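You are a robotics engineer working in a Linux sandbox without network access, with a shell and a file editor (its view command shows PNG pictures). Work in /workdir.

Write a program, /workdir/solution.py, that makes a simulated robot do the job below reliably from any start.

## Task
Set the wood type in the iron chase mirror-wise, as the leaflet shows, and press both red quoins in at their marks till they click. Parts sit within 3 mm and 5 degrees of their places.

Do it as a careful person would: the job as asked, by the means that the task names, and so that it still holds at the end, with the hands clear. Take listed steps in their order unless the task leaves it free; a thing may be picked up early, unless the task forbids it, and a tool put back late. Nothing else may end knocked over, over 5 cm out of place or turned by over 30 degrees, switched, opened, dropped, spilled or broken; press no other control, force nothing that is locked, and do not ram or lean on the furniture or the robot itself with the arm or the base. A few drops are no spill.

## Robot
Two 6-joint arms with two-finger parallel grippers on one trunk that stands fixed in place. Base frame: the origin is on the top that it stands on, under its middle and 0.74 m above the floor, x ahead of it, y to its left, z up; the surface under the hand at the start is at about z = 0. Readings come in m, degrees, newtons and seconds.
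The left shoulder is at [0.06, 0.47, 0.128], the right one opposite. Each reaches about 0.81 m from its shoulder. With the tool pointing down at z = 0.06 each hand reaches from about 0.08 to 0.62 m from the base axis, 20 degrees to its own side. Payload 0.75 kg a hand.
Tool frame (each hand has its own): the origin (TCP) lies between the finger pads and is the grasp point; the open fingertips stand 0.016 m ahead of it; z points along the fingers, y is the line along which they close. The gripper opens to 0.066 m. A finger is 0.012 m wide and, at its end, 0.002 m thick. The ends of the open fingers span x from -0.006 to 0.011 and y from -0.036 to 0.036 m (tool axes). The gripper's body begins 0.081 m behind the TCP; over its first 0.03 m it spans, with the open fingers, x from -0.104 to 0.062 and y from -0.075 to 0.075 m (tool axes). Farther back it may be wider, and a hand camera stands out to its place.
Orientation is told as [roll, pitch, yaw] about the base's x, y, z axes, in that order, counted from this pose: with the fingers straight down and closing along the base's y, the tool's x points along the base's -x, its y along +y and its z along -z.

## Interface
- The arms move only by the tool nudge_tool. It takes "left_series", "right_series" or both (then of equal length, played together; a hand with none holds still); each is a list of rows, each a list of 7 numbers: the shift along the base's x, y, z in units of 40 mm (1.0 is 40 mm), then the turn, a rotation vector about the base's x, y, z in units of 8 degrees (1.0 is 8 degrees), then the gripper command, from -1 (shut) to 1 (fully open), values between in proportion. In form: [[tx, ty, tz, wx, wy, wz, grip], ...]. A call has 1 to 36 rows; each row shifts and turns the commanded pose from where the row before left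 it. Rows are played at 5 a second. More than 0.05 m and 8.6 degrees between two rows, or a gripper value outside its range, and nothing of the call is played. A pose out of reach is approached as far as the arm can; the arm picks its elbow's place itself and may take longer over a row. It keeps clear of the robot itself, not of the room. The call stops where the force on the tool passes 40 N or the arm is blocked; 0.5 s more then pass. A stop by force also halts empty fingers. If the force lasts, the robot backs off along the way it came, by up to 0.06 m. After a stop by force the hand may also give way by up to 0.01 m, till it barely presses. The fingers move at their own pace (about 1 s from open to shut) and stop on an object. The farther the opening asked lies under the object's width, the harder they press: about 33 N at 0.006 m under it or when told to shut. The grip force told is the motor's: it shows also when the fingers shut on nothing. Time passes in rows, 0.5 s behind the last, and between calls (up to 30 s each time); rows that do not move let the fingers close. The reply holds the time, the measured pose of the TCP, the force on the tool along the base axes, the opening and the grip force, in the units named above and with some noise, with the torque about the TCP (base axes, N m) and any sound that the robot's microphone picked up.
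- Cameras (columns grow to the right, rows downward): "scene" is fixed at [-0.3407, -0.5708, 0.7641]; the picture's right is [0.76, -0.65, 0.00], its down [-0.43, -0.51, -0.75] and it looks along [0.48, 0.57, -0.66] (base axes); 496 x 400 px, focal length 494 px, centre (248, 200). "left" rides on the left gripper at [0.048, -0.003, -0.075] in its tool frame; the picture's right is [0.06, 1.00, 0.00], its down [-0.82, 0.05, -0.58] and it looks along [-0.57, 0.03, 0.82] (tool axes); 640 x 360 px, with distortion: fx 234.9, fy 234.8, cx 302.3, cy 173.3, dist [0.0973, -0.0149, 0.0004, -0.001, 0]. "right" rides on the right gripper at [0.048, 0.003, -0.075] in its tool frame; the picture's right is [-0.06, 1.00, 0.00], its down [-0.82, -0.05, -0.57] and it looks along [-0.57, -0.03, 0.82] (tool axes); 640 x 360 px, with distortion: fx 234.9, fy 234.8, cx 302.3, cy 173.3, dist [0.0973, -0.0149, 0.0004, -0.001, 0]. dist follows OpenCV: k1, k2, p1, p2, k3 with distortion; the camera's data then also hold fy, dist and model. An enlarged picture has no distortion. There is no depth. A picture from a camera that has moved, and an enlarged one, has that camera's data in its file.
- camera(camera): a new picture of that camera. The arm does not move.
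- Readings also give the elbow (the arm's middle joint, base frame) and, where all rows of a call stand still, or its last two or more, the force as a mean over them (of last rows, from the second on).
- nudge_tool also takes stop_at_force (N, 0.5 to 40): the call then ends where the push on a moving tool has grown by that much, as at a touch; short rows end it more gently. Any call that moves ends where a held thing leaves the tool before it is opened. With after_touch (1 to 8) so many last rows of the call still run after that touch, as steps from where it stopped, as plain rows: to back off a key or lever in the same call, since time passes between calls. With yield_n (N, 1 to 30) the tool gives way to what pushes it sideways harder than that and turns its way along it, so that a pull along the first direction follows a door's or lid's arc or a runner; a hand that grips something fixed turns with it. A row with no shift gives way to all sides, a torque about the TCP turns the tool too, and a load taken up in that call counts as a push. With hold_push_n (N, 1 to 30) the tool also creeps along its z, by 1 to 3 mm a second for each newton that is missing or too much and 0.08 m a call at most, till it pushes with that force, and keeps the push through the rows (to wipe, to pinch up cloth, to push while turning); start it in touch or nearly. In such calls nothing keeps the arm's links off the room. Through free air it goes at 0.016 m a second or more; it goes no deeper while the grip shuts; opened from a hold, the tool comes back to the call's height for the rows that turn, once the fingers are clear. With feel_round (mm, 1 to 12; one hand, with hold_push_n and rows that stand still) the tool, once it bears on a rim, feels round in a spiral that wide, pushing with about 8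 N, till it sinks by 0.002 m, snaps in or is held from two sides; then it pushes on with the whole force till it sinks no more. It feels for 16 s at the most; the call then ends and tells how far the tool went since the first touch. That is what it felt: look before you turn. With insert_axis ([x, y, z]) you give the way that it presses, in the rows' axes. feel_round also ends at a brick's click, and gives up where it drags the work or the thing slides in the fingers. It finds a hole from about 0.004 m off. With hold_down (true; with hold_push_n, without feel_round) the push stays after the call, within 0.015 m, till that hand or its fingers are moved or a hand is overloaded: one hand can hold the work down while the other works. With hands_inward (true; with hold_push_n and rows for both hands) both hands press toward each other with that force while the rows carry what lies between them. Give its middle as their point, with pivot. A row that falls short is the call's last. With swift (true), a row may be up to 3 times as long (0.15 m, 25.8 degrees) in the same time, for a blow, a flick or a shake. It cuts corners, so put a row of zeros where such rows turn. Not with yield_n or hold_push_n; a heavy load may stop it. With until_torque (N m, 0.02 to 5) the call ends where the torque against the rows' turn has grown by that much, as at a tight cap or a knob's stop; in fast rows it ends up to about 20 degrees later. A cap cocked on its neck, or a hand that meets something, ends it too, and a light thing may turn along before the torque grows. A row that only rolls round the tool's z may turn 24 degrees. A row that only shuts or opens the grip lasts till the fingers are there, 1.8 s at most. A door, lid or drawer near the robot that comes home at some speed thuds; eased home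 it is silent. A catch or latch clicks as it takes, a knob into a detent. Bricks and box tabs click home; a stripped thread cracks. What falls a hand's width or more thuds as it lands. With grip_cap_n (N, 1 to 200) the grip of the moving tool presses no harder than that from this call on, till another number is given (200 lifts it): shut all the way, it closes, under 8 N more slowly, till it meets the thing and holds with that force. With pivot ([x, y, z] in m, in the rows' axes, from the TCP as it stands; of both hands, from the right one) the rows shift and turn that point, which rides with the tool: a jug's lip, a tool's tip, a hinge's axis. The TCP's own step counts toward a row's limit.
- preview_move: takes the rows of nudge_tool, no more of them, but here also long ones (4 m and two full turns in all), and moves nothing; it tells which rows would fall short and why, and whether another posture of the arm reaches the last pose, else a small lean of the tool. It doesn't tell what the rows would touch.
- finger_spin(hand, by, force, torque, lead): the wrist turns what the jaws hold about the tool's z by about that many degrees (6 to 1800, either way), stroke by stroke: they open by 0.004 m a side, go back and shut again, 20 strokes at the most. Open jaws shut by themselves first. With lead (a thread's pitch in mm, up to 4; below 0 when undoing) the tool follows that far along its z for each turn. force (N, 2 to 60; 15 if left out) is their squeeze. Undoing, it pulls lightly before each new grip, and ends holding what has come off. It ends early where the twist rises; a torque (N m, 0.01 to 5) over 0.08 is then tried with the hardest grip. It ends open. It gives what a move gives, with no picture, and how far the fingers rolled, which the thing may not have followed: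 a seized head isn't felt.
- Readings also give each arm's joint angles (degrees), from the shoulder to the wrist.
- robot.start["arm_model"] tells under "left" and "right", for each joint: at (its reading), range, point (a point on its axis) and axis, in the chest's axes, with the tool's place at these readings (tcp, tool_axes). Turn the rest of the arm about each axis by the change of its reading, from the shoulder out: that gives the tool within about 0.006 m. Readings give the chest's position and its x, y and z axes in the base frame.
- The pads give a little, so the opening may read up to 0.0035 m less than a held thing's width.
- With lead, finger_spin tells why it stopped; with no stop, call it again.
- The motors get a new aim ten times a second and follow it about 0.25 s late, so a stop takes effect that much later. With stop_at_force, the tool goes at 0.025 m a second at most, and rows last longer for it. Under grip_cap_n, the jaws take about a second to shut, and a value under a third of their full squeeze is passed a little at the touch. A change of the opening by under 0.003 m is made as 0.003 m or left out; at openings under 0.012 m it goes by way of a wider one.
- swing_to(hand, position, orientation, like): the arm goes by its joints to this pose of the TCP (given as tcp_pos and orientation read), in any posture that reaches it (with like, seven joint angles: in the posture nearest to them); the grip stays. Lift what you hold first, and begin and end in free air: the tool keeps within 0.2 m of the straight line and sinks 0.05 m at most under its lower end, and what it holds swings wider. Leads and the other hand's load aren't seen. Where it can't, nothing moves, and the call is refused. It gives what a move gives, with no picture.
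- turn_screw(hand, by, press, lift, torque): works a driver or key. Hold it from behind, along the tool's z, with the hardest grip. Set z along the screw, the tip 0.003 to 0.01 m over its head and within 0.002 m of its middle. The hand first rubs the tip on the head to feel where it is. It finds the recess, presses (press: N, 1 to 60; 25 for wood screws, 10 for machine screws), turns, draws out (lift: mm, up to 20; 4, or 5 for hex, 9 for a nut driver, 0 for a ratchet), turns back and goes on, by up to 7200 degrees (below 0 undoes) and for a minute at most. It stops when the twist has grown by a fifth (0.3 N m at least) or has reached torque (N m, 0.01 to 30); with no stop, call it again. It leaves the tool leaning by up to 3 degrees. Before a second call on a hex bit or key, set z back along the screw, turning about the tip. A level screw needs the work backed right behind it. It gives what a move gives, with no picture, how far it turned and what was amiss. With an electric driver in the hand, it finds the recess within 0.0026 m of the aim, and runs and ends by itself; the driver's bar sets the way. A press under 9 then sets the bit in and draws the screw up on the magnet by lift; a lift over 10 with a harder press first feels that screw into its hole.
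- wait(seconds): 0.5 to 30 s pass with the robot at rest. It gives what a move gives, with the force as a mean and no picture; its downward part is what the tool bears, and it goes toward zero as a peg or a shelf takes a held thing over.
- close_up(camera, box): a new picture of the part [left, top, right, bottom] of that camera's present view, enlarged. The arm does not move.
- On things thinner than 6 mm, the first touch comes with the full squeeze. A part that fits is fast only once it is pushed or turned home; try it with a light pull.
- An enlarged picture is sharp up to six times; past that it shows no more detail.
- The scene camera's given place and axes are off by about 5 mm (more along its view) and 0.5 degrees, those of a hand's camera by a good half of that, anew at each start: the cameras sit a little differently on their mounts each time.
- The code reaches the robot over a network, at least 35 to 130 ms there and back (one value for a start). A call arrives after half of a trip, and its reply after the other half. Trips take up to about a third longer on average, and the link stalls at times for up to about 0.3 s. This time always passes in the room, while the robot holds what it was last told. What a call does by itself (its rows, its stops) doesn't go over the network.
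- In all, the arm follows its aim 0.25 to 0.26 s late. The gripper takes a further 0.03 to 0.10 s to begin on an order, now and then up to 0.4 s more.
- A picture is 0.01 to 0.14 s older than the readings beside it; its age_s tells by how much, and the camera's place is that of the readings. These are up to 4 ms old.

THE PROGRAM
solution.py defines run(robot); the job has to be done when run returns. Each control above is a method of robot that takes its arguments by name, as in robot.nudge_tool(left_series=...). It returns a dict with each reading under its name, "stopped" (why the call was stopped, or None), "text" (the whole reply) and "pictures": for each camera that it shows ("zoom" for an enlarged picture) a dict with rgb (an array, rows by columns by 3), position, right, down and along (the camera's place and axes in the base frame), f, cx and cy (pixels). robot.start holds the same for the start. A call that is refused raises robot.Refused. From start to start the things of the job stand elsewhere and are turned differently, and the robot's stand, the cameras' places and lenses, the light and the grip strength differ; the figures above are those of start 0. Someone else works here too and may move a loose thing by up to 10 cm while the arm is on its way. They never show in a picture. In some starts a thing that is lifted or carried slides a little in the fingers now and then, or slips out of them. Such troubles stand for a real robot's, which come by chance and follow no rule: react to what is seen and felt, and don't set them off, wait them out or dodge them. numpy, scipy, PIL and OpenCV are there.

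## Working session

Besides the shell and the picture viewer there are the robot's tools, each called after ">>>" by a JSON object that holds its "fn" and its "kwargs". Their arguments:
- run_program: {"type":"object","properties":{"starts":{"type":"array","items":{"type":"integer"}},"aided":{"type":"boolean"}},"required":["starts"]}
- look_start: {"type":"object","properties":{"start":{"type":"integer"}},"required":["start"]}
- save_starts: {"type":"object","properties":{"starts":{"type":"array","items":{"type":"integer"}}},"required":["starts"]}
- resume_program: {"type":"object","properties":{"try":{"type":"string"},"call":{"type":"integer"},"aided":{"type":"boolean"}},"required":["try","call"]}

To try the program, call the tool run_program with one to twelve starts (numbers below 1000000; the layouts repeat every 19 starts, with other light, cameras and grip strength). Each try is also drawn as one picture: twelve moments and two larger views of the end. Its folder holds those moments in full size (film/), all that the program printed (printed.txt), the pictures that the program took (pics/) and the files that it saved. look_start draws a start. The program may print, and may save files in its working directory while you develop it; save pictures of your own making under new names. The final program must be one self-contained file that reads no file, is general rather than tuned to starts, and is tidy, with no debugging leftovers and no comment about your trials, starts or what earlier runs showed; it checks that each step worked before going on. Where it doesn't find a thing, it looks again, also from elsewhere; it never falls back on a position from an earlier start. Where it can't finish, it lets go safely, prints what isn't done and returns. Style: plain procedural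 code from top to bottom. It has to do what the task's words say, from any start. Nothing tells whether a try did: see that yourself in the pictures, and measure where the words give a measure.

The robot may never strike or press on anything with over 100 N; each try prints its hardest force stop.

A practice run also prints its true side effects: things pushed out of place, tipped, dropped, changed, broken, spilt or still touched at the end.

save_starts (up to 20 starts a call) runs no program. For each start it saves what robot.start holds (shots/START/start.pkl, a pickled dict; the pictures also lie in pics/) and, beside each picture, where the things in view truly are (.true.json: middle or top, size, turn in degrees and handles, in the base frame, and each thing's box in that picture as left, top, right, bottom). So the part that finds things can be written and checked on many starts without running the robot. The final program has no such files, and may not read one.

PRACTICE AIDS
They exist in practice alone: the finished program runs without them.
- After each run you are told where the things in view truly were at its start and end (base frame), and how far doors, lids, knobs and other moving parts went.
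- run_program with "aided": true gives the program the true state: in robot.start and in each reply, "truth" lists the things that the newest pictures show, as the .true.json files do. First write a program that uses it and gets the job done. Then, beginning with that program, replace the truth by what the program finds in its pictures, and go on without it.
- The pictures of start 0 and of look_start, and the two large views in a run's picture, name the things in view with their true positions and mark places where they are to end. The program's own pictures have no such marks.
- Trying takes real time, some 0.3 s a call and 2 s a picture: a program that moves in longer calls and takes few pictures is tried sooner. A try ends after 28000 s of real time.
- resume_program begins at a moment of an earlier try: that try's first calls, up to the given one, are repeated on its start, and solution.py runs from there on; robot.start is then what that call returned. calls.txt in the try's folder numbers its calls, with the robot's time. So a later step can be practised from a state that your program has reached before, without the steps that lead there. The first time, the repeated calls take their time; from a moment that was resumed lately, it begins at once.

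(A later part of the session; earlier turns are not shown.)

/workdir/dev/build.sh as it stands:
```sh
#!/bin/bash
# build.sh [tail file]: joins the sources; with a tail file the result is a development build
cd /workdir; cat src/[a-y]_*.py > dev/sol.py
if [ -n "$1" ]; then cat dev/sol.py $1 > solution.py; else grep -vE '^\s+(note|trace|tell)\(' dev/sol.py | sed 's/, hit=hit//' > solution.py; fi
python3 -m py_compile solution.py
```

```bash
cd /workdir; cat src/f_plan.py src/g_hand.py
```

```text
# ---------------------------------------------------------------- planning

HOVER = 45          # how far above its grip the hand comes and goes
PASSING = 36        # how far the jaws open when a part is passed from hand to hand
SIDE = 730          # how far the robot may go to either side of the chase, clear of the room's walls
FINGER_POINTS = np.array([(x, y, z) for z in (0, 5, 10, 16, 23, 32, 45, 60)
                          for x in np.linspace(-5 - 0.36 * z, 5 + 0.2 * z, 3) for y in (0.1 * z, 2 + 0.45 * z)]
                         + [(27, 24, 61), (-32, 36, 75), (18, 30, 84)])
BODY_POINTS = np.array([(x, y * side, z) for side in (1, -1) for x, y, z in (
    (62, 21, 79), (75, 21, 98), (75, 21, 140), (25, 75, 97), (-35, 75, 97), (25, 75, 130), (-35, 75, 130),
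    (-72, 45, 97), (-108, 18, 97), (-108, 18, 135), (30, 35, 190), (-30, 35, 190), (30, 30, 250), (-30, 30, 250))])


def hand_points(opening):
    finger = FINGER_POINTS + Y * opening / 2
    return np.r_[finger, finger * (1, -1, 1), BODY_POINTS]


def stacked(solids):
    return np.array([np.resize(solid, (10, 4)) for solid in solids])


def clearance(points, solids):
    """For each point, how far it is from the nearest of the stacked solids at least."""
    return (solids[..., :3] @ points.T - solids[..., 3:]).max(1).min(0)


def room_without(job, part):
    """The solids that the hand has to keep off while it deals with this part."""
    sides = [prism(rect(-900, 900, y, y + 500), 0, 900, shift(y=job.chase[1, 3]))[0] for y in (SIDE, -SIDE - 500)]
    return stacked(solids_of(other for other in job.parts if other is not part) + grown([job.leaflet], 8) + sides
                   + [moved(job.chase, solid) for solid in CHASE.solids] + grown(TRUNK, 10))


def hand_room(hand, opening, room):
    points = apply(hand, hand_points(opening))
    body = len(BODY_POINTS)
    gaps = clearance(points, room)
    return min(gaps[:-body].min(), gaps[-body:].min() - 7, points[-body:, 2].min() - 7)


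def trunk_room(hand, opening):
    return clearance(apply(hand, hand_points(opening)), stacked(TRUNK)).min()


def awkwardness(arm, hand):
    """How badly a pose suits the arm; infinite where it is out of reach."""
    q = joints_to(arm, shift(z=HOVER) @ hand)
    if not in_range(arm, q, 4.5 * DEG):
        return np.inf
    _, _, elbow, _, pitch, roll = q / DEG
    excess = np.array([(55 - elbow) / 12, (35 - pitch) / 12, (pitch - 105) / 8, (abs(roll) - 145) / 12,
                       tilt_of(hand) / DEG / 22])
    return (excess.clip(0) ** 2).sum()


def cost_at(arm, hand, opening, room):
    cost = awkwardness(arm, hand)
    if cost == np.inf:
        return cost
    gap = hand_room(hand, opening, room)
    return cost + (max(0, 11 - gap) / 4) ** 2 if gap > 1 else np.inf


def route(job, arm, goal):
    """The stops of a way through free air to the goal, drawn in and lifted as far as need be."""
    room = room_without(job, arm.load and arm.load.part)

    def gap(hand):
        gaps = [hand_room(hand, arm.opening if arm.load is None else arm.width, room)]
        if arm.load:
            points = apply(hand @ inv(arm.load.grip), part_points(arm.load.part.kind))
            gaps += [clearance(points, room).min(), points[:, 2].min()]
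        return min(gaps)

    def drawn_in(hand, reach, lift):
        line = (hand[:3, 3] - arm.shoulder) * (1, 1, 0)
        radius = np.linalg.norm(line)
        return shift(*line * (np.clip(radius, 240, reach) / radius - 1) + Z * lift) @ hand

    enough = min(9, gap(arm.hand) - 1, gap(goal) - 1)
    best = (-np.inf, [goal])
    for detour in (None, (480, 25), (400, 25), (320, 25), (400, 80), (280, 80)):
        stops = [drawn_in(hand, *detour) for hand in (arm.hand, goal) if detour] + [goal]
        if all(within_reach(arm, stop) for stop in stops):
            hands = [hand_at(arm, q) for start, end in zip([arm.hand] + stops, stops)
                     for q in path(arm, start, end, 70)]
            least = min(gap(hand) if trunk_room(hand, arm.width) > 30 or apart(hand, goal)[0] < 90
                        or apart(hand, arm.hand)[0] < 90 else 0 for hand in hands)
            if least >= enough:
                return stops
            best = max(best, (least, stops), key=lambda one: one[0])
    return best[1]


def go_round(job, arm, goal):
    for stop in route(job, arm, goal):
        move(arm, stop, 120 if arm.load else 200)


def travel(job, arm, goal):
    """Takes the hand to the goal, once the other hand is out of the way."""
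    for other in job.arms:
        if other is not arm and apart(other.hand, station(other, *REST))[0] > 30:
            go_round(job, other, station(other, *REST))
    go_round(job, arm, goal)


def allowed(arm, hand, opening):
    """Whether the robot, which keeps clear of itself, lets the hand go there."""
    if trunk_room(hand, opening) > 40:
        return True
    line = (hand[:3, 3] - arm.shoulder) * (1, 1, 0)
    stops = [shift(*line * (300 / np.linalg.norm(line) - 1) + Z * 90) @ hand, shift(z=HOVER) @ hand, hand]
    aims = [tool_at(arm, q) for start, end in zip([arm.hand] + stops, stops) for q in path(arm, start, end, 500)]
    rows = [row[:6] + [2 * opening / OPEN - 1] for row in rows_for(arm, aims, 10)]
    return 'short' not in arm.robot.preview_move(**{arm.name + '_series': rows})['text']


def span(kind, grip):
    """The part's width between the jaws."""
    return abs(grip[:3, 1]) @ kind.size


def open_for(kind, grip):
    return min(span(kind, grip) + 14, OPEN)


def setting_grips(kind):
    """The grips (the hand in the part's frame) with which a part can go into the chase."""
    height = 14 if kind is QUOIN else kind.size[2] / 2 - 0.5
    leans = (0, 10, -10) + (20, -20) * (kind is not QUOIN and kind is not THICK)
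    return [shift(z=height + 0.04 * abs(lean)) @ turn(Z * yaw) @ turn(Y * lean * DEG)
            for yaw in (0, np.pi) for lean in leans]


def lies_flat(kind, pose):
    """Whether the part is a reglet on its side, which one hand alone cannot stand up."""
    return kind.long and abs(pose[2, 2]) < 0.5


def moving_grips(kind, pose, depth):
    """The grips, this far below its top at the most, with which a part can be lifted from wherever it lies."""
    grips = []
    up = pose[2, :3]
    for jaws in np.r_[np.eye(3), -np.eye(3)]:
        if abs(jaws) @ kind.size < 50 and abs(jaws @ up) < 0.6:
            level = np.eye(4)
            level[:3, 0] = np.cross(jaws, up) / np.linalg.norm(np.cross(jaws, up))
            level[:3, 1:3] = np.c_[jaws, np.cross(level[:3, 0], jaws)]
            half = abs(level[:3, 2]) @ kind.size / 2
            height, leans = max(2 * half - depth, half, 7.5), (0, 15, -15, -27, 38, -36, 47)
            if lies_flat(kind, pose):
                height, leans = 3, leans[:3]
            level[:3, 3] = kind.middle[:3, 3] + level[:3, 2] * (height - half)
            grips += [level @ turn(Y * lean * DEG) for lean in leans]
    return grips


def uprightness(kind, pose):
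    """The part's pose, told in that one of its like-looking ways which stands most upright."""
    return max((pose @ half for half in kind.turns), key=lambda T: round(T[2, 2], 3))


def free_rests(job, kind, room, count, up):
    """Poses on free table in which a part could be put down, each with a cost for being cramped.

    The part either keeps this one of its directions up, or is turned a quarter toward upright.
    """
    faces = [turn(axis * np.pi / 2) for axis in (0 * X, X, -X, Y, -Y, 2 * Y)]
    now = max(faces, key=lambda face: face[2, :3] @ up)
    faces = [grounded(kind, face @ inv(kind.middle)) for face in faces
             if face is now or 0.5 < face[2, 2] - now[2, 2] < 1.5]
    points = part_points(kind)
    for _ in range(12 * count):
        x, y, yaw = job.dice.uniform(30, 480), job.dice.normal(0, 170), job.dice.uniform(-np.pi, np.pi)
        pose = upright(x, y, 0, yaw) @ faces[job.dice.integers(len(faces))]
        corners = apply(pose, points)
        gap = clearance(corners, room).min()
        if gap > 12 and corners[:, 0].min() > 0 and abs(y) < 450:
            yield pose, (max(0, 28 - gap) / 10) ** 2
            count -= 1
            if not count:
                return


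def endings_for(job, kind, place, failed=()):
    """The arms and grips that can hold a part at this place in the chase, the best first."""
    outside = stacked(grown([job.leaflet], 15) + grown(TRUNK, 32))
    endings = []
    for arm in job.arms:
        for grip in setting_grips(kind):
            hand = job.chase @ place @ grip
            cost = cost_at(arm, hand, span(kind, grip) + 5, outside) + awkwardness(arm, hand)
            endings += [(cost + distrust(failed, arm, grip), arm, grip, half) for half in kind.turns[:2]]
    return sorted(endings, key=lambda ending: ending[0])


def distrust(failed, arm, grip):
    """A cost for an arm and a grip with which more than one of these steps has failed."""
    return 5 * max(0, sum(step.arm is arm and apart(step.grip, grip)[1] < 3 * DEG for step in failed) - 1)


def plan(job, part, place, failed):
    """The next step for a part: an arm, a grip, and a pose on the table if it has to be put down on its way."""
    kind = part.kind
    part.pose = uprightness(kind, part.pose)
    room = room_without(job, part)
    endings = endings_for(job, kind, place, failed)

    def straight_in(pose, ask):
        best = Record(cost=np.inf)
        for cost, arm, grip, half in endings if pose[2, 2] > 0.98 else ():
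            if cost < best.cost:
                hand, opening = pose @ half @ grip, open_for(kind, grip)
                cost += cost_at(arm, hand, opening, room)
                if cost < best.cost and (allowed(arm, hand, opening) if ask else trunk_room(hand, opening) > 32):
                    best = Record(cost=cost, arm=arm, grip=grip, opening=opening, half=half, rest=None)
        return best

    def outlook(pose):
        if pose[2, 2] > 0.98:
            return min(straight_in(pose, False).cost, 25 + abs(pose[1, 3]) / 40)
        righting = [cost_at(arm, pose @ grip, open_for(kind, grip), room) for grip in moving_grips(kind, pose, 13)
                    if tilt_of(grip) < tilt_of(pose) - 25 * DEG for arm in job.arms]
        return 32 - 20 * pose[2, 2] + min(righting + [18])

    best = straight_in(part.pose, True)
    if best.cost < 6:
        return best
    for spare, depth, brush in ((14, 13, 0), (7, 8, 0), (5, 7, 2)):
        picks = [(cost_at(arm, part.pose @ grip, span(kind, grip) + spare, room - (0, 0, 0, brush))
                  + distrust(failed, arm, grip), arm, grip)
                 for arm in job.arms for grip in moving_grips(kind, part.pose, depth)]
        picks = [(cost, arm, grip) for cost, arm, grip in sorted(picks, key=lambda pick: pick[0])
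                 if cost < np.inf and allowed(arm, part.pose @ grip, span(kind, grip) + spare)]
        if picks and lies_flat(kind, part.pose):
            cost, arm, grip = picks[0]
            return Record(cost=cost, arm=arm, grip=grip, opening=span(kind, grip) + spare, half=np.eye(4), rest=None)
        rests = [(cramp + 5 + outlook(pose), pose)
                 for pose, cramp in free_rests(job, kind, room, 400 * bool(picks), part.pose[2, :3])]
        for ahead, pose in sorted(rests, key=lambda rest: rest[0]):
            for cost, arm, grip in picks:
                if cost + ahead >= best.cost:
                    break
                put = way_down(arm, kind, grip, pose, room)
                if cost + ahead + put.cost < best.cost:
                    best = Record(cost=cost + ahead + put.cost, arm=arm, grip=grip, opening=span(kind, grip) + spare,
                                  half=np.eye(4), rest=put)
        if best.cost < np.inf:
            return best
    part.barred = True
    raise Trouble('no hand can get at the %s' % kind.name)


def way_down(arm, kind, grip, pose, room):
    """How to let go of a part so that it comes to lie in this pose; it may tip the last few degrees."""
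    best = Record(cost=np.inf)
    lean = np.arctan2(-(pose @ grip)[2, 0], (pose @ grip)[2, 2]) / DEG
    if abs((pose @ grip)[2, 1]) > 0.1:
        return best
    for tip in (0, 8, 15) if abs(lean) > 30 else (0,):
        if -40 < lean - tip * np.sign(lean) < 52:
            release = grounded(kind, pose @ grip @ turn(-Y * tip * np.sign(lean) * DEG) @ inv(grip))
            hand, opening = release @ grip, open_for(kind, grip)
            cost = cost_at(arm, hand, opening, room) + (tip / 10) ** 2
            if cost < best.cost and trunk_room(hand, opening) > 32:
                best = Record(cost=cost, pose=pose, release=release)
    return best


def meeting(job, giver, taker):
    """Where, over free table, a reglet is best held out edge up, and the two grips: a hand on either slope of it."""
    kind, room = giver.load.part.kind, room_without(job, giver.load.part)
    helds = [half @ giver.load.grip for half in kind.turns if (half @ giver.load.grip)[1, 2] > 0.5]
    grips = [shift(60 * end, 0, 5) @ turn(Y * end * 20 * DEG) @ turn(Z * yaw) for end in (1, -1) for yaw in (0, np.pi)]
    best = Record(cost=np.inf)
    for rest, cramp in free_rests(job, kind, room, 400, Z):
        pose = shift(z=70) @ rest @ turn(X * np.pi / 4)
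        for held, grip in ((held, grip) for held in helds for grip in grips):
            wrists = apply(pose @ held, PALM * Z) - apply(pose @ grip, PALM * Z)
            if giver.side * wrists[1] > 120 and held[0, 2] * grip[0, 3] < 5:
                cost = cramp + sum(cost_at(arm, pose @ hand, PASSING, room) + 50 * (trunk_room(pose @ hand, OPEN) < 50)
                                   for arm, hand in ((giver, held), (taker, grip)))
                if cost < best.cost:
                    best = Record(cost=cost, pose=pose, held=held, grip=grip)
    if best.cost == np.inf:
        raise Trouble('there is no room to pass the %s from hand to hand' % kind.name)
    return best


# ---------------------------------------------------------------- handling

def around(kind, pose, margin):
    return apply(pose, kind.corners + margin * np.sign(kind.corners - kind.middle[:3, 3]) * (1, 1, 0.3))


def in_the_way(job, part):
    """The solids that may hide a part."""
    return solids_of(other for other in job.parts if other is not part) + [moved(job.chase, solid)
                                                                          for solid in CHASE.solids]


def nearest_like(kind, pose, expected):
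    return min((pose @ half for half in kind.turns), key=lambda T: apart(T, expected)[1])


def lose(job, part):
    """Notes that a part has gone from its place, so that it is sought round there."""
    job.parts = [other for other in job.parts if other is not part]
    job.lost.append(Record(kind=part.kind, spot=middle_of(part.kind, part.pose)))
    if part.slot:
        part.slot.part = None


def identify(job, arm, part):
    """Makes sure, from close by, what the part is and how it lies; returns its pose as this arm sees it."""
    find_parts(job, [look(arm)])
    kind, level = part.kind, apply(part.pose, part.kind.corners)[:, 2].min()
    view, others = look(arm, around(kind, part.pose, 16)), in_the_way(job, part)
    found = fit_part(view, kind, part.pose, looseness(kind, part.pose, 3, 2.5, 0.6, 3), others, 4)
    if not part.sure or found.share < 0.7:
        fallen = kind if kind is QUOIN or part.pose[2, 2] < 0.9 or part.sure else None
        kinds = [other for other in KINDS if (other.colour, other.long) == (kind.colour, kind.long)
                 and (other is kind or part.pose[2, 2] > 0.9)]
        points = middle_of(kind, part.pose) + [x * part.pose[:3, 0] * max(1, kind.size[0] / 40) + y * part.pose[:3, 1]
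                                               + z * part.pose[:3, 2] for x in (-9, 9) for y in (-9, 9) for z in (-9, 9)]
        found = max(match(view, kinds, points, level, fallen, others) + [found], key=merit)
    note('identify', part, found, view)
    if found.share < 0.55 or found.hits < min(1.2 * found.kind.size[:2].sum(), 120):
        lose(job, part)
        raise Trouble('the %s is not where it was' % kind.name)
    seen = nearest_like(found.kind, found.pose, part.pose)
    distance, angle = apart(seen @ found.kind.middle, part.pose @ kind.middle)
    part.kind, part.pose, part.sure = found.kind, grounded(found.kind, seen, level), True
    job.parts = [other for other in job.parts if other is part or other.slot or not overlap(part, other)]
    if found.kind is not kind or distance > 9 or angle > 8 * DEG:
        raise Trouble('the %s lies otherwise than thought' % found.kind.name)
    return seen


def check_grip(job, arm):
    """Measures how the held part sits between the fingers; tells whether it could be made out."""
    kind, grip = arm.load.part.kind, arm.load.grip
    if arm.width < span(kind, grip) - 4:
        raise Trouble('the %s has slipped out' % kind.name)
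    view = look(arm, None if kind.long else around(kind, arm.hand @ inv(grip), 8))
    spread = carried(grip, sigmas(1.5, 0.4, 0.15 if kind.long else 1.5, 0.6, 1.5, 0.6))
    found = fit_part(view, kind, view.hand @ inv(grip), spread, reach=2.5)
    if found.share < 0.72:
        starts = [view.hand @ shift(x, 0, z) @ turn(Y * pitch * DEG) @ inv(grip)
                  for x in (-4, 0, 4) for z in ((0,) if kind.long else (0, -4)) for pitch in range(-24, 25, 8)]
        other = max((fit_part(view, kind, T, 1.5 * spread) for T in starts), key=merit)
        found = other if merit(other) > merit(found) + 15 else found
    note('grip', arm.load.part, found, view)
    if found.share > 0.45:
        arm.load.grip = inv(found.pose) @ view.hand
    return found.share > 0.45


def take_hold(arm, part, pose, grip):
    """Closes in on a part that is seen in this pose, and shuts the jaws on it."""
    kind = part.kind
    settle(arm, pose @ grip, 1.3, 50)
    grip = inv(pose) @ arm.hand
    set_jaws(arm, 0)
    if abs(arm.width + 1 - span(kind, grip)) > 3:
        raise Trouble('the jaws have missed the %s' % kind.name)
    square = max(np.r_[np.eye(3), -np.eye(3)], key=lambda axis: axis @ grip[:3, 1])
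    grip[:3, :3] = turn(np.cross(grip[:3, 1], square))[:3, :3] @ grip[:3, :3]
    grip[:3, 3] -= square * (square @ (grip - kind.middle)[:3, 3])
    arm.load = Record(part=part, grip=grip)


def pick_up(job, part, step):
    kind, arm, grip = part.kind, step.arm, step.grip
    arm.opening = OPEN
    hover = shift(z=HOVER) @ part.pose @ grip
    lookout = shift(z=20) @ hover @ shift(x=50)
    afar = kind.long and cost_at(arm, shift(z=-30) @ lookout, OPEN, room_without(job, part)) < 30
    travel(job, arm, lookout if afar else hover)
    count = len(job.parts)
    seen = identify(job, arm, part)
    if len(job.parts) > count and hand_room(seen @ grip, step.opening, room_without(job, part)) < 1:
        raise Trouble('something has come to lie beside the %s' % kind.name)
    arm.opening = step.opening
    move(arm, shift(z=20) @ seen @ grip, 80)
    view = look(arm, None if kind.long else around(kind, seen, 7))
    found = fit_part(view, kind, seen, looseness(kind, seen, 1, 1, 0.3, 0.5), in_the_way(job, part), 2.5)
    note('second', part, found, view)
    if found.share < 0.45:
        raise Trouble('the %s is no longer below the hand' % kind.name)
    take_hold(arm, part, found.pose, grip)
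    move(arm, shift(z=HOVER) @ arm.hand, 60)
    check_grip(job, arm)


def let_go(arm, pose, gap):
    """Stops pressing, opens the jaws by this gap and rises from the part, which is left in this pose."""
    part = arm.load.part
    ease_off(arm, 1.5)
    opening = max(span(part.kind, arm.load.grip) + gap, 12.5)
    part.pose, arm.load = pose, None
    set_jaws(arm, opening)
    move(arm, shift(z=HOVER) @ arm.hand, 40)


def put_down(job, arm, rest):
    part = arm.load.part
    travel(job, arm, shift(z=HOVER) @ rest.release @ arm.load.grip)
    part.pose = arm.hand @ inv(arm.load.grip)
    find_parts(job, [look(arm)])
    if clearance(apply(rest.pose, part_points(part.kind)), room_without(job, part)).min() < 8:
        raise Trouble('the place for the %s is taken' % part.kind.name)
    check_grip(job, arm)
    hand = rest.release @ arm.load.grip
    move(arm, shift(z=6) @ hand, 60)
    move(arm, shift(z=-1.5) @ hand, 20, (0, 0, -1.5))
    let_go(arm, shift(*(arm.hand - hand)[:2, 3]) @ rest.pose, 12)


def hand_over(job, giver):
    """Passes a reglet that was lifted on its side to the other hand, which takes it by its upright faces."""
    taker = next(arm for arm in job.arms if arm is not giver)
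    part, kind = giver.load.part, giver.load.part.kind
    way = meeting(job, giver, taker)
    giver.load.grip = way.held
    travel(job, giver, way.pose @ way.held)
    check_grip(job, giver)
    part.pose = giver.hand @ inv(giver.load.grip)
    taker.opening = PASSING
    go_round(job, taker, part.pose @ way.grip @ shift(z=80))
    move(taker, part.pose @ way.grip @ shift(z=28), 60)
    view = look(taker)
    found = search(view, kind, part.pose, looseness(kind, part.pose, 4, 4, 1, 1))
    note('pass', part, found, view, inv(part.pose) @ found.pose)
    try:
        take_hold(taker, part, found.pose if found.share > 0.45 else part.pose, way.grip)
        giver.load = None
    finally:
        empty = taker if giver.load else giver
        set_jaws(empty, PASSING)
        move(empty, empty.hand @ shift(z=80), 50)
```

```bash
cd /workdir; cat src/h_set.py src/i_run.py
```

```text
# ---------------------------------------------------------------- work in the chase

def see_chase(job, view):
    """The chase's pose as this view shows it, which takes up what error is left in the arm's readings."""
    if view.arm.load:
        view.arm.load.part.pose = view.hand @ inv(view.arm.load.grip)
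    spread = carried(inv(job.chase) @ view.hand, sigmas(2.5, 2.5, 2.5, 0.6, 0.6, 0.6))
    found = fit(view, CHASE, job.chase, spread, (12, 6, 3, 2), solids_of(job.parts))
    note('chase', None, found, view)
    return found.pose if found.share > 0.4 else job.chase


def standing(kind, place):
    """A place in the chase, set right for a part that stands flat on its floor and between its walls."""
    return upright(place[0, 3], 0 if kind.long else place[1, 3], 0, heading(place))


def measure(job, view, chase, part, guesses):
    """Finds a part standing on the chase's floor near one of these places; tells whether it is there."""
    kind = part.kind
    others = [moved(chase @ inv(job.chase), solid) for solid in in_the_way(job, part)]
    found = max((fit_part(view, kind, chase @ guess, looseness(kind, guess, 1.5, 0.4, 0.4, 1.5), others, 2)
                 for guess in guesses), key=merit)
    place = inv(chase) @ found.pose
    note('place', part, found, view, place)
    if found.share < 0.55 or place[2, 3] > 2.5 or tilt_of(place) > 3 * DEG:
        return False
    part.pose = job.chase @ standing(kind, place)
    return True


def place_of(job, part):
    return inv(job.chase) @ part.pose


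def shortfall(job, slot):
    """How far the slot's part has yet to go toward the far wall."""
    return (slot.home - place_of(job, slot.part))[0, 3]


def measure_close(job, arm, part):
    """Measures a part in the chase from right above it."""
    place = place_of(job, part)
    chase = see_chase(job, look(arm))
    view = look(arm, None if part.kind.long else around(part.kind, chase @ place, 10))
    return (measure(job, view, chase, part, [shift(x) @ place for x in (0, -3, 3)])
            or measure(job, view, chase, part, [shift(x, y) @ place @ turn(Z * yaw * DEG * 42 / part.kind.size.max())
                                                for x in (-8, -4, 0, 4) for y in (-6, -2, 2) for yaw in (-10, 0, 10)]))


def inspect(job, slots):
    """Measures where the parts of these slots lie, from above and if need be from close by."""
    if not slots:
        return
    x = np.mean([slot.home[0, 3] for slot in slots])
    room = room_without(job, None)
    hands = [job.chase @ shift(x, 0, 125) @ turn(X * lean * DEG) @ turn(Z * np.pi) for lean in (0, 12, -12)]
    _, arm, hand = min(((cost_at(arm, shift(z=-HOVER) @ hand, OPEN, room) + 0.1 * k, arm, hand)
                        for arm in job.arms for k, hand in enumerate(hands)), key=lambda way: way[0])
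    arm.opening = OPEN
    travel(job, arm, hand)
    view = look(arm, apply(job.chase, [(x - 65, -112, WALL), (x - 65, 112, WALL), (x + 65, 0, WALL)]))
    chase = see_chase(job, view)
    for slot in slots:
        part = slot.part
        guesses = [shift(x) @ place_of(job, part) for x in np.arange(shortfall(job, slot), -slot.short - 9, -3)]
        if not measure(job, view, chase, part, guesses):
            _, arm, grip, _ = endings_for(job, part.kind, place_of(job, part))[0]
            arm.opening = OPEN
            travel(job, arm, shift(z=HOVER) @ part.pose @ grip)
            if not measure_close(job, arm, part):
                lose(job, part)


def way_in(job, slot):
    """The pose in which a slot's part is set down, and how far to the right of it it first comes down."""
    def corners(slots):
        return np.concatenate([apply(place_of(job, other.part), other.kind.corners) for other in slots if other.part])

    start, gap = grounded(slot.kind, shift(x=-slot.short) @ slot.home @ turn(X * slot.rock)), slot.gap
    if slot.kind is THIN:
        start[0, 3] = corners(slot.after)[:, 0].min() - slot.short - THIN.size[1] / 2
    elif slot.after:
        gap += np.clip(apply(start, slot.kind.corners)[:, 1].max() - corners(slot.after)[:, 1].min(), 0, 12)
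    return start, gap


def press_part(arm, chase, pose, force):
    """Brings the held part to a pose in the chase and presses; gives the pose that it has got to."""
    move(arm, chase @ pose @ arm.load.grip, 20, chase[:3, :3] @ force)
    return inv(chase) @ arm.hand @ inv(arm.load.grip)


def set_down(job, arm, slot):
    """Brings the held part down on the chase's floor, against what lies to its left.

    A quoin stays back till its foot is past the reglet's top, and comes forward before it meets the wall's.
    """
    start, gap = way_in(job, slot)
    left = apply(start, slot.kind.corners)[:, 1].max()
    tilted = shift(y=left) @ turn(-X * slot.tilt) @ shift(y=-left) @ start
    low, weight = shift(0, -gap, slot.low) @ tilted, 2 * bool(slot.tilt)
    for back in (3, 4.5, 1.5) if slot.kind is QUOIN else (0, 0, 0):
        travel(job, arm, job.chase @ shift(-back, -gap, 35) @ tilted @ arm.load.grip)
        if not check_grip(job, arm):
            raise Trouble('the %s cannot be made out in the hand' % slot.kind.name)
        chase = see_chase(job, look(arm))
        settle(arm, chase @ shift(-back, -gap, 19 if slot.tilt else 24) @ tilted @ arm.load.grip)
        if slot.tilt:
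            for x, z in ((-back, 11), (0, 10)) if slot.kind is QUOIN else ((0, 6),):
                press_part(arm, chase, shift(x, 0, z) @ low, (0, 0, 0))
                trace('near', inv(chase @ tilted) @ arm.hand @ inv(arm.load.grip))
            place = press_part(arm, chase, low, (slot.lean, 0, -weight))
        else:
            settle(arm, chase @ low @ arm.load.grip, 1.2, 40)
            place = inv(chase) @ arm.hand @ inv(arm.load.grip)
        trace('low', inv(tilted) @ place)
        aside = 0.5
        for force in (4.5, 7, 10) if (place - low)[2, 3] < 6 else ():
            for pose in [shift(z=slot.low) @ tilted] * (force < 5) + [start]:
                down = 3 if pose is start else weight
                place = press_part(arm, chase, shift(y=aside) @ pose, (slot.lean, force, -down))
                aside = np.clip(place[1, 3] - pose[1, 3], -3, 7)
                trace('down' if pose is start else 'left', inv(start) @ place)
            if place[2, 3] < 4.5:
                return chase
        move(arm, arm.hand, 30, (0, 0, 0))
        move(arm, shift(z=30) @ arm.hand, 30)
    raise Trouble('the %s does not go down into its place' % slot.kind.name)


def press_home(arm):
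    """Presses the held quoin down, harder and harder, till it clicks."""
    for force in (7, 11, 15, 19, 23, 26, 29, 32):
        before = len(arm.sounds)
        move(arm, arm.hand, 20, -force * Z)
        trace('press %d' % force, inv(job_chase(arm)) @ arm.hand @ inv(arm.load.grip), arm)
        if 'snap' in arm.sounds[before:]:
            return
    raise Trouble('the quoin does not click')


def insert(job, arm, slot):
    part = arm.load.part
    chase = set_down(job, arm, slot)
    place = standing(part.kind, inv(chase) @ arm.hand @ inv(arm.load.grip))
    if part.kind is QUOIN:
        press_home(arm)
        place = nearest_like(QUOIN, slot.home, place)
    before = len(arm.sounds)
    let_go(arm, job.chase @ place, 4)
    set_jaws(arm, OPEN)
    if 'pop' in arm.sounds[before:]:
        raise Trouble('the quoin has come loose again')
    slot.part, part.slot = part, slot
    if part.kind is not QUOIN and not measure_close(job, arm, part):
        inspect(job, [slot])
    if slot.part is None:
        raise Trouble('the %s is not where it was set down' % part.kind.name)


def push_home(job, slots):
    """Pushes parts toward the far wall with the tips of the shut fingers, leaning so that they lie flat on them."""
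    fingers = [turn(-Y * 24 * DEG) @ shift(x=-2) @ turn(Z * yaw) for yaw in (np.pi / 2, -np.pi / 2)]
    outside = stacked(grown([job.leaflet], 15) + grown(TRUNK, 25))
    forme = np.concatenate([apply(place_of(job, part), part_points(part.kind)) for part in job.parts if part.slot])
    lanes = [np.clip(place_of(job, slot.part)[1, 3], 13 - BREADTH, BREADTH - 13) for slot in slots]
    behind = [shift(forme[abs(forme[:, 1] - y) < 10, 0].min() - 5, y) for y in lanes]
    _, arm, tips = min(((sum(cost_at(arm, job.chase @ spot @ tips, 0, outside) for spot in behind), arm, tips)
                        for arm in job.arms for tips in fingers), key=lambda way: way[0])
    arm.opening = OPEN
    travel(job, arm, job.chase @ shift(z=50) @ behind[len(slots) // 2] @ tips)
    chase = see_chase(job, look(arm))
    set_jaws(arm, 0)
    for slot, spot in zip(slots, behind):
        first, last = (12.5, 8.5) if slot.kind is THICK else (6, 5.5)
        home = shift(slot.home[0, 3] - slot.kind.size[1] / 2, spot[1, 3], last)
        move(arm, chase @ shift(z=30) @ spot @ tips, 60)
        settle(arm, chase @ shift(z=first) @ spot @ tips, 2, 40)
        move(arm, chase @ home @ tips, 20, chase[:3, 0] * 5.5)
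        trace('push ' + slot.kind.name, inv(home) @ inv(chase) @ arm.hand @ inv(tips))
        move(arm, shift(*chase[:3, :3] @ (-5, 0, 1)) @ arm.hand, 30, (0, 0, 0))
        trace('back', inv(home) @ inv(chase) @ arm.hand @ inv(tips))
        move(arm, shift(*chase[:3, :3] @ (-6, 0, 22)) @ arm.hand, 50)
    move(arm, shift(z=30) @ arm.hand, 60)


# ---------------------------------------------------------------- the job

def new_slot(kind, home, after, short, low, tilt=0, gap=3.5, lean=0, rock=0):
    """Where a part belongs in the chase, and how it goes in after those of the given slots.

    It comes down this much short of its place and a gap to the right of it, till its left end is this
    low over the floor. Tilted (degrees), it rests with its right end on the rim while it slides left.
    It leans (N) on what lies beyond it, and is rocked back (degrees) to give the far finger room.
    """
    return Record(kind=kind, home=home, after=after, short=short, low=low, tilt=tilt * DEG, gap=gap, lean=lean,
                  rock=rock * DEG, part=None, tries=0, failed=[])


def new_row(kinds, far, short):
    left, slots = BREADTH, []
    for kind in kinds:
        home = upright(far - TYPE_LENGTH / 2, left - 0.25 - kind.size[0] / 2, 0, -np.pi / 2)
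        slots.append(new_slot(kind, home, slots[-1:], short, 14 if len(slots) == len(kinds) - 1 else 2.5))
        left -= kind.size[0] + 0.25
    return slots


def new_stages():
    """The slots in the leaflet's order, in groups that are filled and then pushed home together."""
    first, thin, second, thick, quoins = DEPTH - np.cumsum([0, TYPE_LENGTH, THIN.size[1], TYPE_LENGTH, THICK.size[1]])
    row = new_row(FIRST_ROW, first, 6.5)
    groups = (row + [new_slot(THIN, upright((thin + second) / 2, 0, 0, -np.pi / 2), row, 9, 0, 3.3, 6)],
              new_row(SECOND_ROW, second, 9),
              [new_slot(THICK, upright((thick + quoins) / 2, 0, 0, -np.pi / 2), [], 5, 0, 3.3, 6, 1, 8)],
              [new_slot(QUOIN, shift((quoins - DEPTH) / 2, y), [], 0, 2, 6.5, 3.5, 1) for y in (MARK, -MARK)])
    return [Record(slots=slots, pushes=3, measured=True) for slots in groups]


def look_round(job, spot):
    """Wide views of the table round this spot."""
    arm = min(job.arms, key=lambda arm: np.linalg.norm((spot - arm.shoulder)[:2]))
    line = spot - arm.shoulder
    bearing, radius = -arm.side * np.arctan2(line[1], line[0]) / DEG, np.hypot(*line[:2])
    views = []
    for roll, aside, short in ((0, 0, 0), (90, 0, 0), (-90, 0, 0), (0, 0, 90), (45, -70, -30), (-45, 70, -30)):
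        distance = np.clip(radius - short, 190, 480)
        hand = station(arm, bearing + aside / distance / DEG, distance, 170, roll)
        if cost_at(arm, shift(z=-HOVER) @ hand, OPEN, room_without(job, None)) < 20 and trunk_room(hand, OPEN) > 40:
            arm.opening = OPEN
            travel(job, arm, hand)
            views.append(look(arm))
    return views


def choose(job, slot):
    """A loose part that is of the slot's kind, or else the likeliest to be; looks for more where there is none."""
    kind = slot.kind
    while job.lost:
        lost = job.lost.pop()
        views = look_round(job, lost.spot)
        for level in (0, FLOOR):
            find_parts(job, views, lost.kind, level)
    while True:
        loose = [part for part in job.parts if not (part.slot or part.barred) and part.kind.colour == kind.colour]
        fitting = [part for part in loose if part.kind is kind]
        if fitting:
            return min(fitting, key=lambda part: apart(part.pose, job.chase @ slot.home)[0])
        doubtful = [part for part in loose if not part.sure and part.rivals.get(kind.name, 0) > 0.6 * part.merit]
        if doubtful:
            part = max(doubtful, key=lambda part: part.rivals[kind.name] / part.merit)
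            part.kind = kind
            return part
        if not job.surveys:
            raise Trouble('the %s is nowhere to be seen' % kind.name)
        aside = job.surveys.pop()
        for arm in job.arms:
            arm.opening = OPEN
            travel(job, arm, station(arm, *REST))
            views = survey(arm, aside)
            for level in (0, FLOOR):
                find_parts(job, views, kind, level)


def recover(job):
    """Leaves both hands empty and in free air."""
    for arm in job.arms:
        load = arm.load
        if load and arm.width < span(load.part.kind, load.grip) - 4:
            load.part.pose, arm.load = arm.hand @ inv(load.grip), None
            lose(job, load.part)
        if arm.load is None and 1 < arm.width < 50 and arm.opening == 0:
            set_jaws(arm, arm.width + 6)
        if arm.hand[2, 3] < 55:
            move(arm, shift(z=60 - arm.hand[2, 3]) @ arm.hand, 40)
        if arm.load:
            kind, room = load.part.kind, room_without(job, load.part)
            rests = [way_down(arm, kind, load.grip, pose, room) for pose, _ in
                     free_rests(job, kind, room, 400, load.grip[:3, 2])]
            rest = min(rests, key=lambda rest: rest.cost)
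            if rest.cost == np.inf:
                raise Trouble('there is no room to put the %s down' % kind.name)
            put_down(job, arm, rest)


def stands_ready(job, part, slot):
    """Whether a loose part already stands in the chase as it would after being set down there."""
    place = nearest_like(part.kind, place_of(job, part), slot.home)
    x, y, z = (place - slot.home)[:3, 3]
    return -slot.short - 9 < x < 3 and abs(y) < 10 and abs(z) < 3 and apart(place, slot.home)[1] < 10 * DEG


def fill(job, slot):
    """Brings a part for this slot one step nearer to it."""
    part = choose(job, slot)
    if part.kind is not QUOIN and stands_ready(job, part, slot):
        part.pose = job.chase @ standing(part.kind, nearest_like(part.kind, place_of(job, part), slot.home))
        slot.part, part.slot = part, slot
        inspect(job, [slot])
        return
    step = plan(job, part, way_in(job, slot)[0], slot.failed)
    tell(part, step)
    slot.failed.append(step)
    part.pose = part.pose @ step.half
    pick_up(job, part, step)
    if step.rest:
        put_down(job, step.arm, step.rest)
    elif lies_flat(part.kind, part.pose):
        hand_over(job, step.arm)
    else:
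        insert(job, step.arm, slot)
    slot.failed.pop()


def next_step(job):
    """Does the first thing that is missing; tells whether there was any that is still worth trying."""
    for stage in job.stages:
        for slot in stage.slots:
            if slot.part is None:
                slot.tries += 1
                if slot.tries <= 12:
                    fill(job, slot)
                return slot.tries <= 12
        if not stage.measured:
            inspect(job, stage.slots)
            stage.measured = True
            return True
        short = [slot for slot in stage.slots if slot.kind is not QUOIN and shortfall(job, slot) > 2]
        if short and stage.pushes:
            stage.measured, stage.pushes = False, stage.pushes - 1
            push_home(job, stage.slots[-1:] if stage.slots[-1].kind is THIN else short)
            for slot in short:
                slot.part.pose = shift(*job.chase[:3, 0] * shortfall(job, slot)) @ slot.part.pose
            return True
    return False


def get_bearings(job, aside):
    """Finds the chase, the leaflet and the parts, and how the cameras and the joints err.

    The views are taken this many degrees aside of their usual places.
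    """
    for arm in job.arms:
        calibrate_camera(arm)
    job.views, job.sightings = [view for arm in job.arms for view in survey(arm, aside)], []
    find_chase(job)
    for arm in job.arms:
        arm.elbow_room = SIDE - 30 + arm.side * job.chase[1, 3]
        calibrate_arm(job, arm, aside / 2)
    find_leaflet(job)
    find_parts(job, job.views)


def set_forme(job):
    """Works on while there is something to do; after any trouble it empties its hands and takes stock anew."""
    for _ in range(120):
        try:
            recover(job)
            if not next_step(job):
                return
        except Trouble as trouble:
            job.trouble = trouble


def wind_up(job):
    """Empties the hands, takes a last look at the forme and draws the arms back."""
    for _ in range(3):
        try:
            recover(job)
            for stage in job.stages:
                inspect(job, [slot for slot in stage.slots if slot.part and slot.kind.size[1] == TYPE_LENGTH])
            for arm in job.arms:
                travel(job, arm, station(arm, *REST))
            return
        except Trouble as trouble:
            job.trouble = trouble


def faults(job):
    """What the forme still lacks."""
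    result = []
    for slot in (slot for stage in job.stages for slot in stage.slots):
        distance, angle = apart(place_of(job, slot.part), slot.home) if slot.part else (np.inf, 0)
        if distance > 3 or angle > 5 * DEG:
            result.append('the %s is not in its place' % slot.kind.name)
    locked = job.sounds.count('snap') - job.sounds.count('pop')
    return result + ['%d of the 2 quoins clicked home' % locked] * (locked < 2)


def run(robot):
    sounds = []
    job = Record(arms=[new_arm(robot, 'left', 1, sounds), new_arm(robot, 'right', -1, sounds)], sounds=sounds,
                 parts=[], lost=[], stages=new_stages(), surveys=[2, 6], dice=np.random.default_rng(0), trouble=None)
    for aside in (0, 4, 8):
        try:
            get_bearings(job, aside)
            break
        except Trouble as trouble:
            job.trouble = trouble
    else:
        print('Not done, no part is set: %s.' % job.trouble)
        return
    set_forme(job)
    wind_up(job)
    if faults(job):
        print('Not done: %s. The last trouble: %s.' % ('; '.join(faults(job)), job.trouble))
    else:
        print('The forme is set, and both quoins have clicked home.')
```

```bash
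cd /workdir; dev/build.sh dev/t4.py; tail -5 solution.py; ls runs | tail -15; df -h /workdir | tail -1; du -sh runs
```

```text
import sys; sys.path.insert(0,'/workdir/dev')
import hooks, dbg
dbg.attach(globals())
029_start1034
029_start1039
029_start1043
030_start1043
030_start2001
030_start2002
030_start2003
030_start2004
030_start2005
030_start2006
030_start2007
030_start2008
030_start2009
030_start2010
030_start2011
/dev/vda        252G   14G   68G  17% /
12G	runs
```

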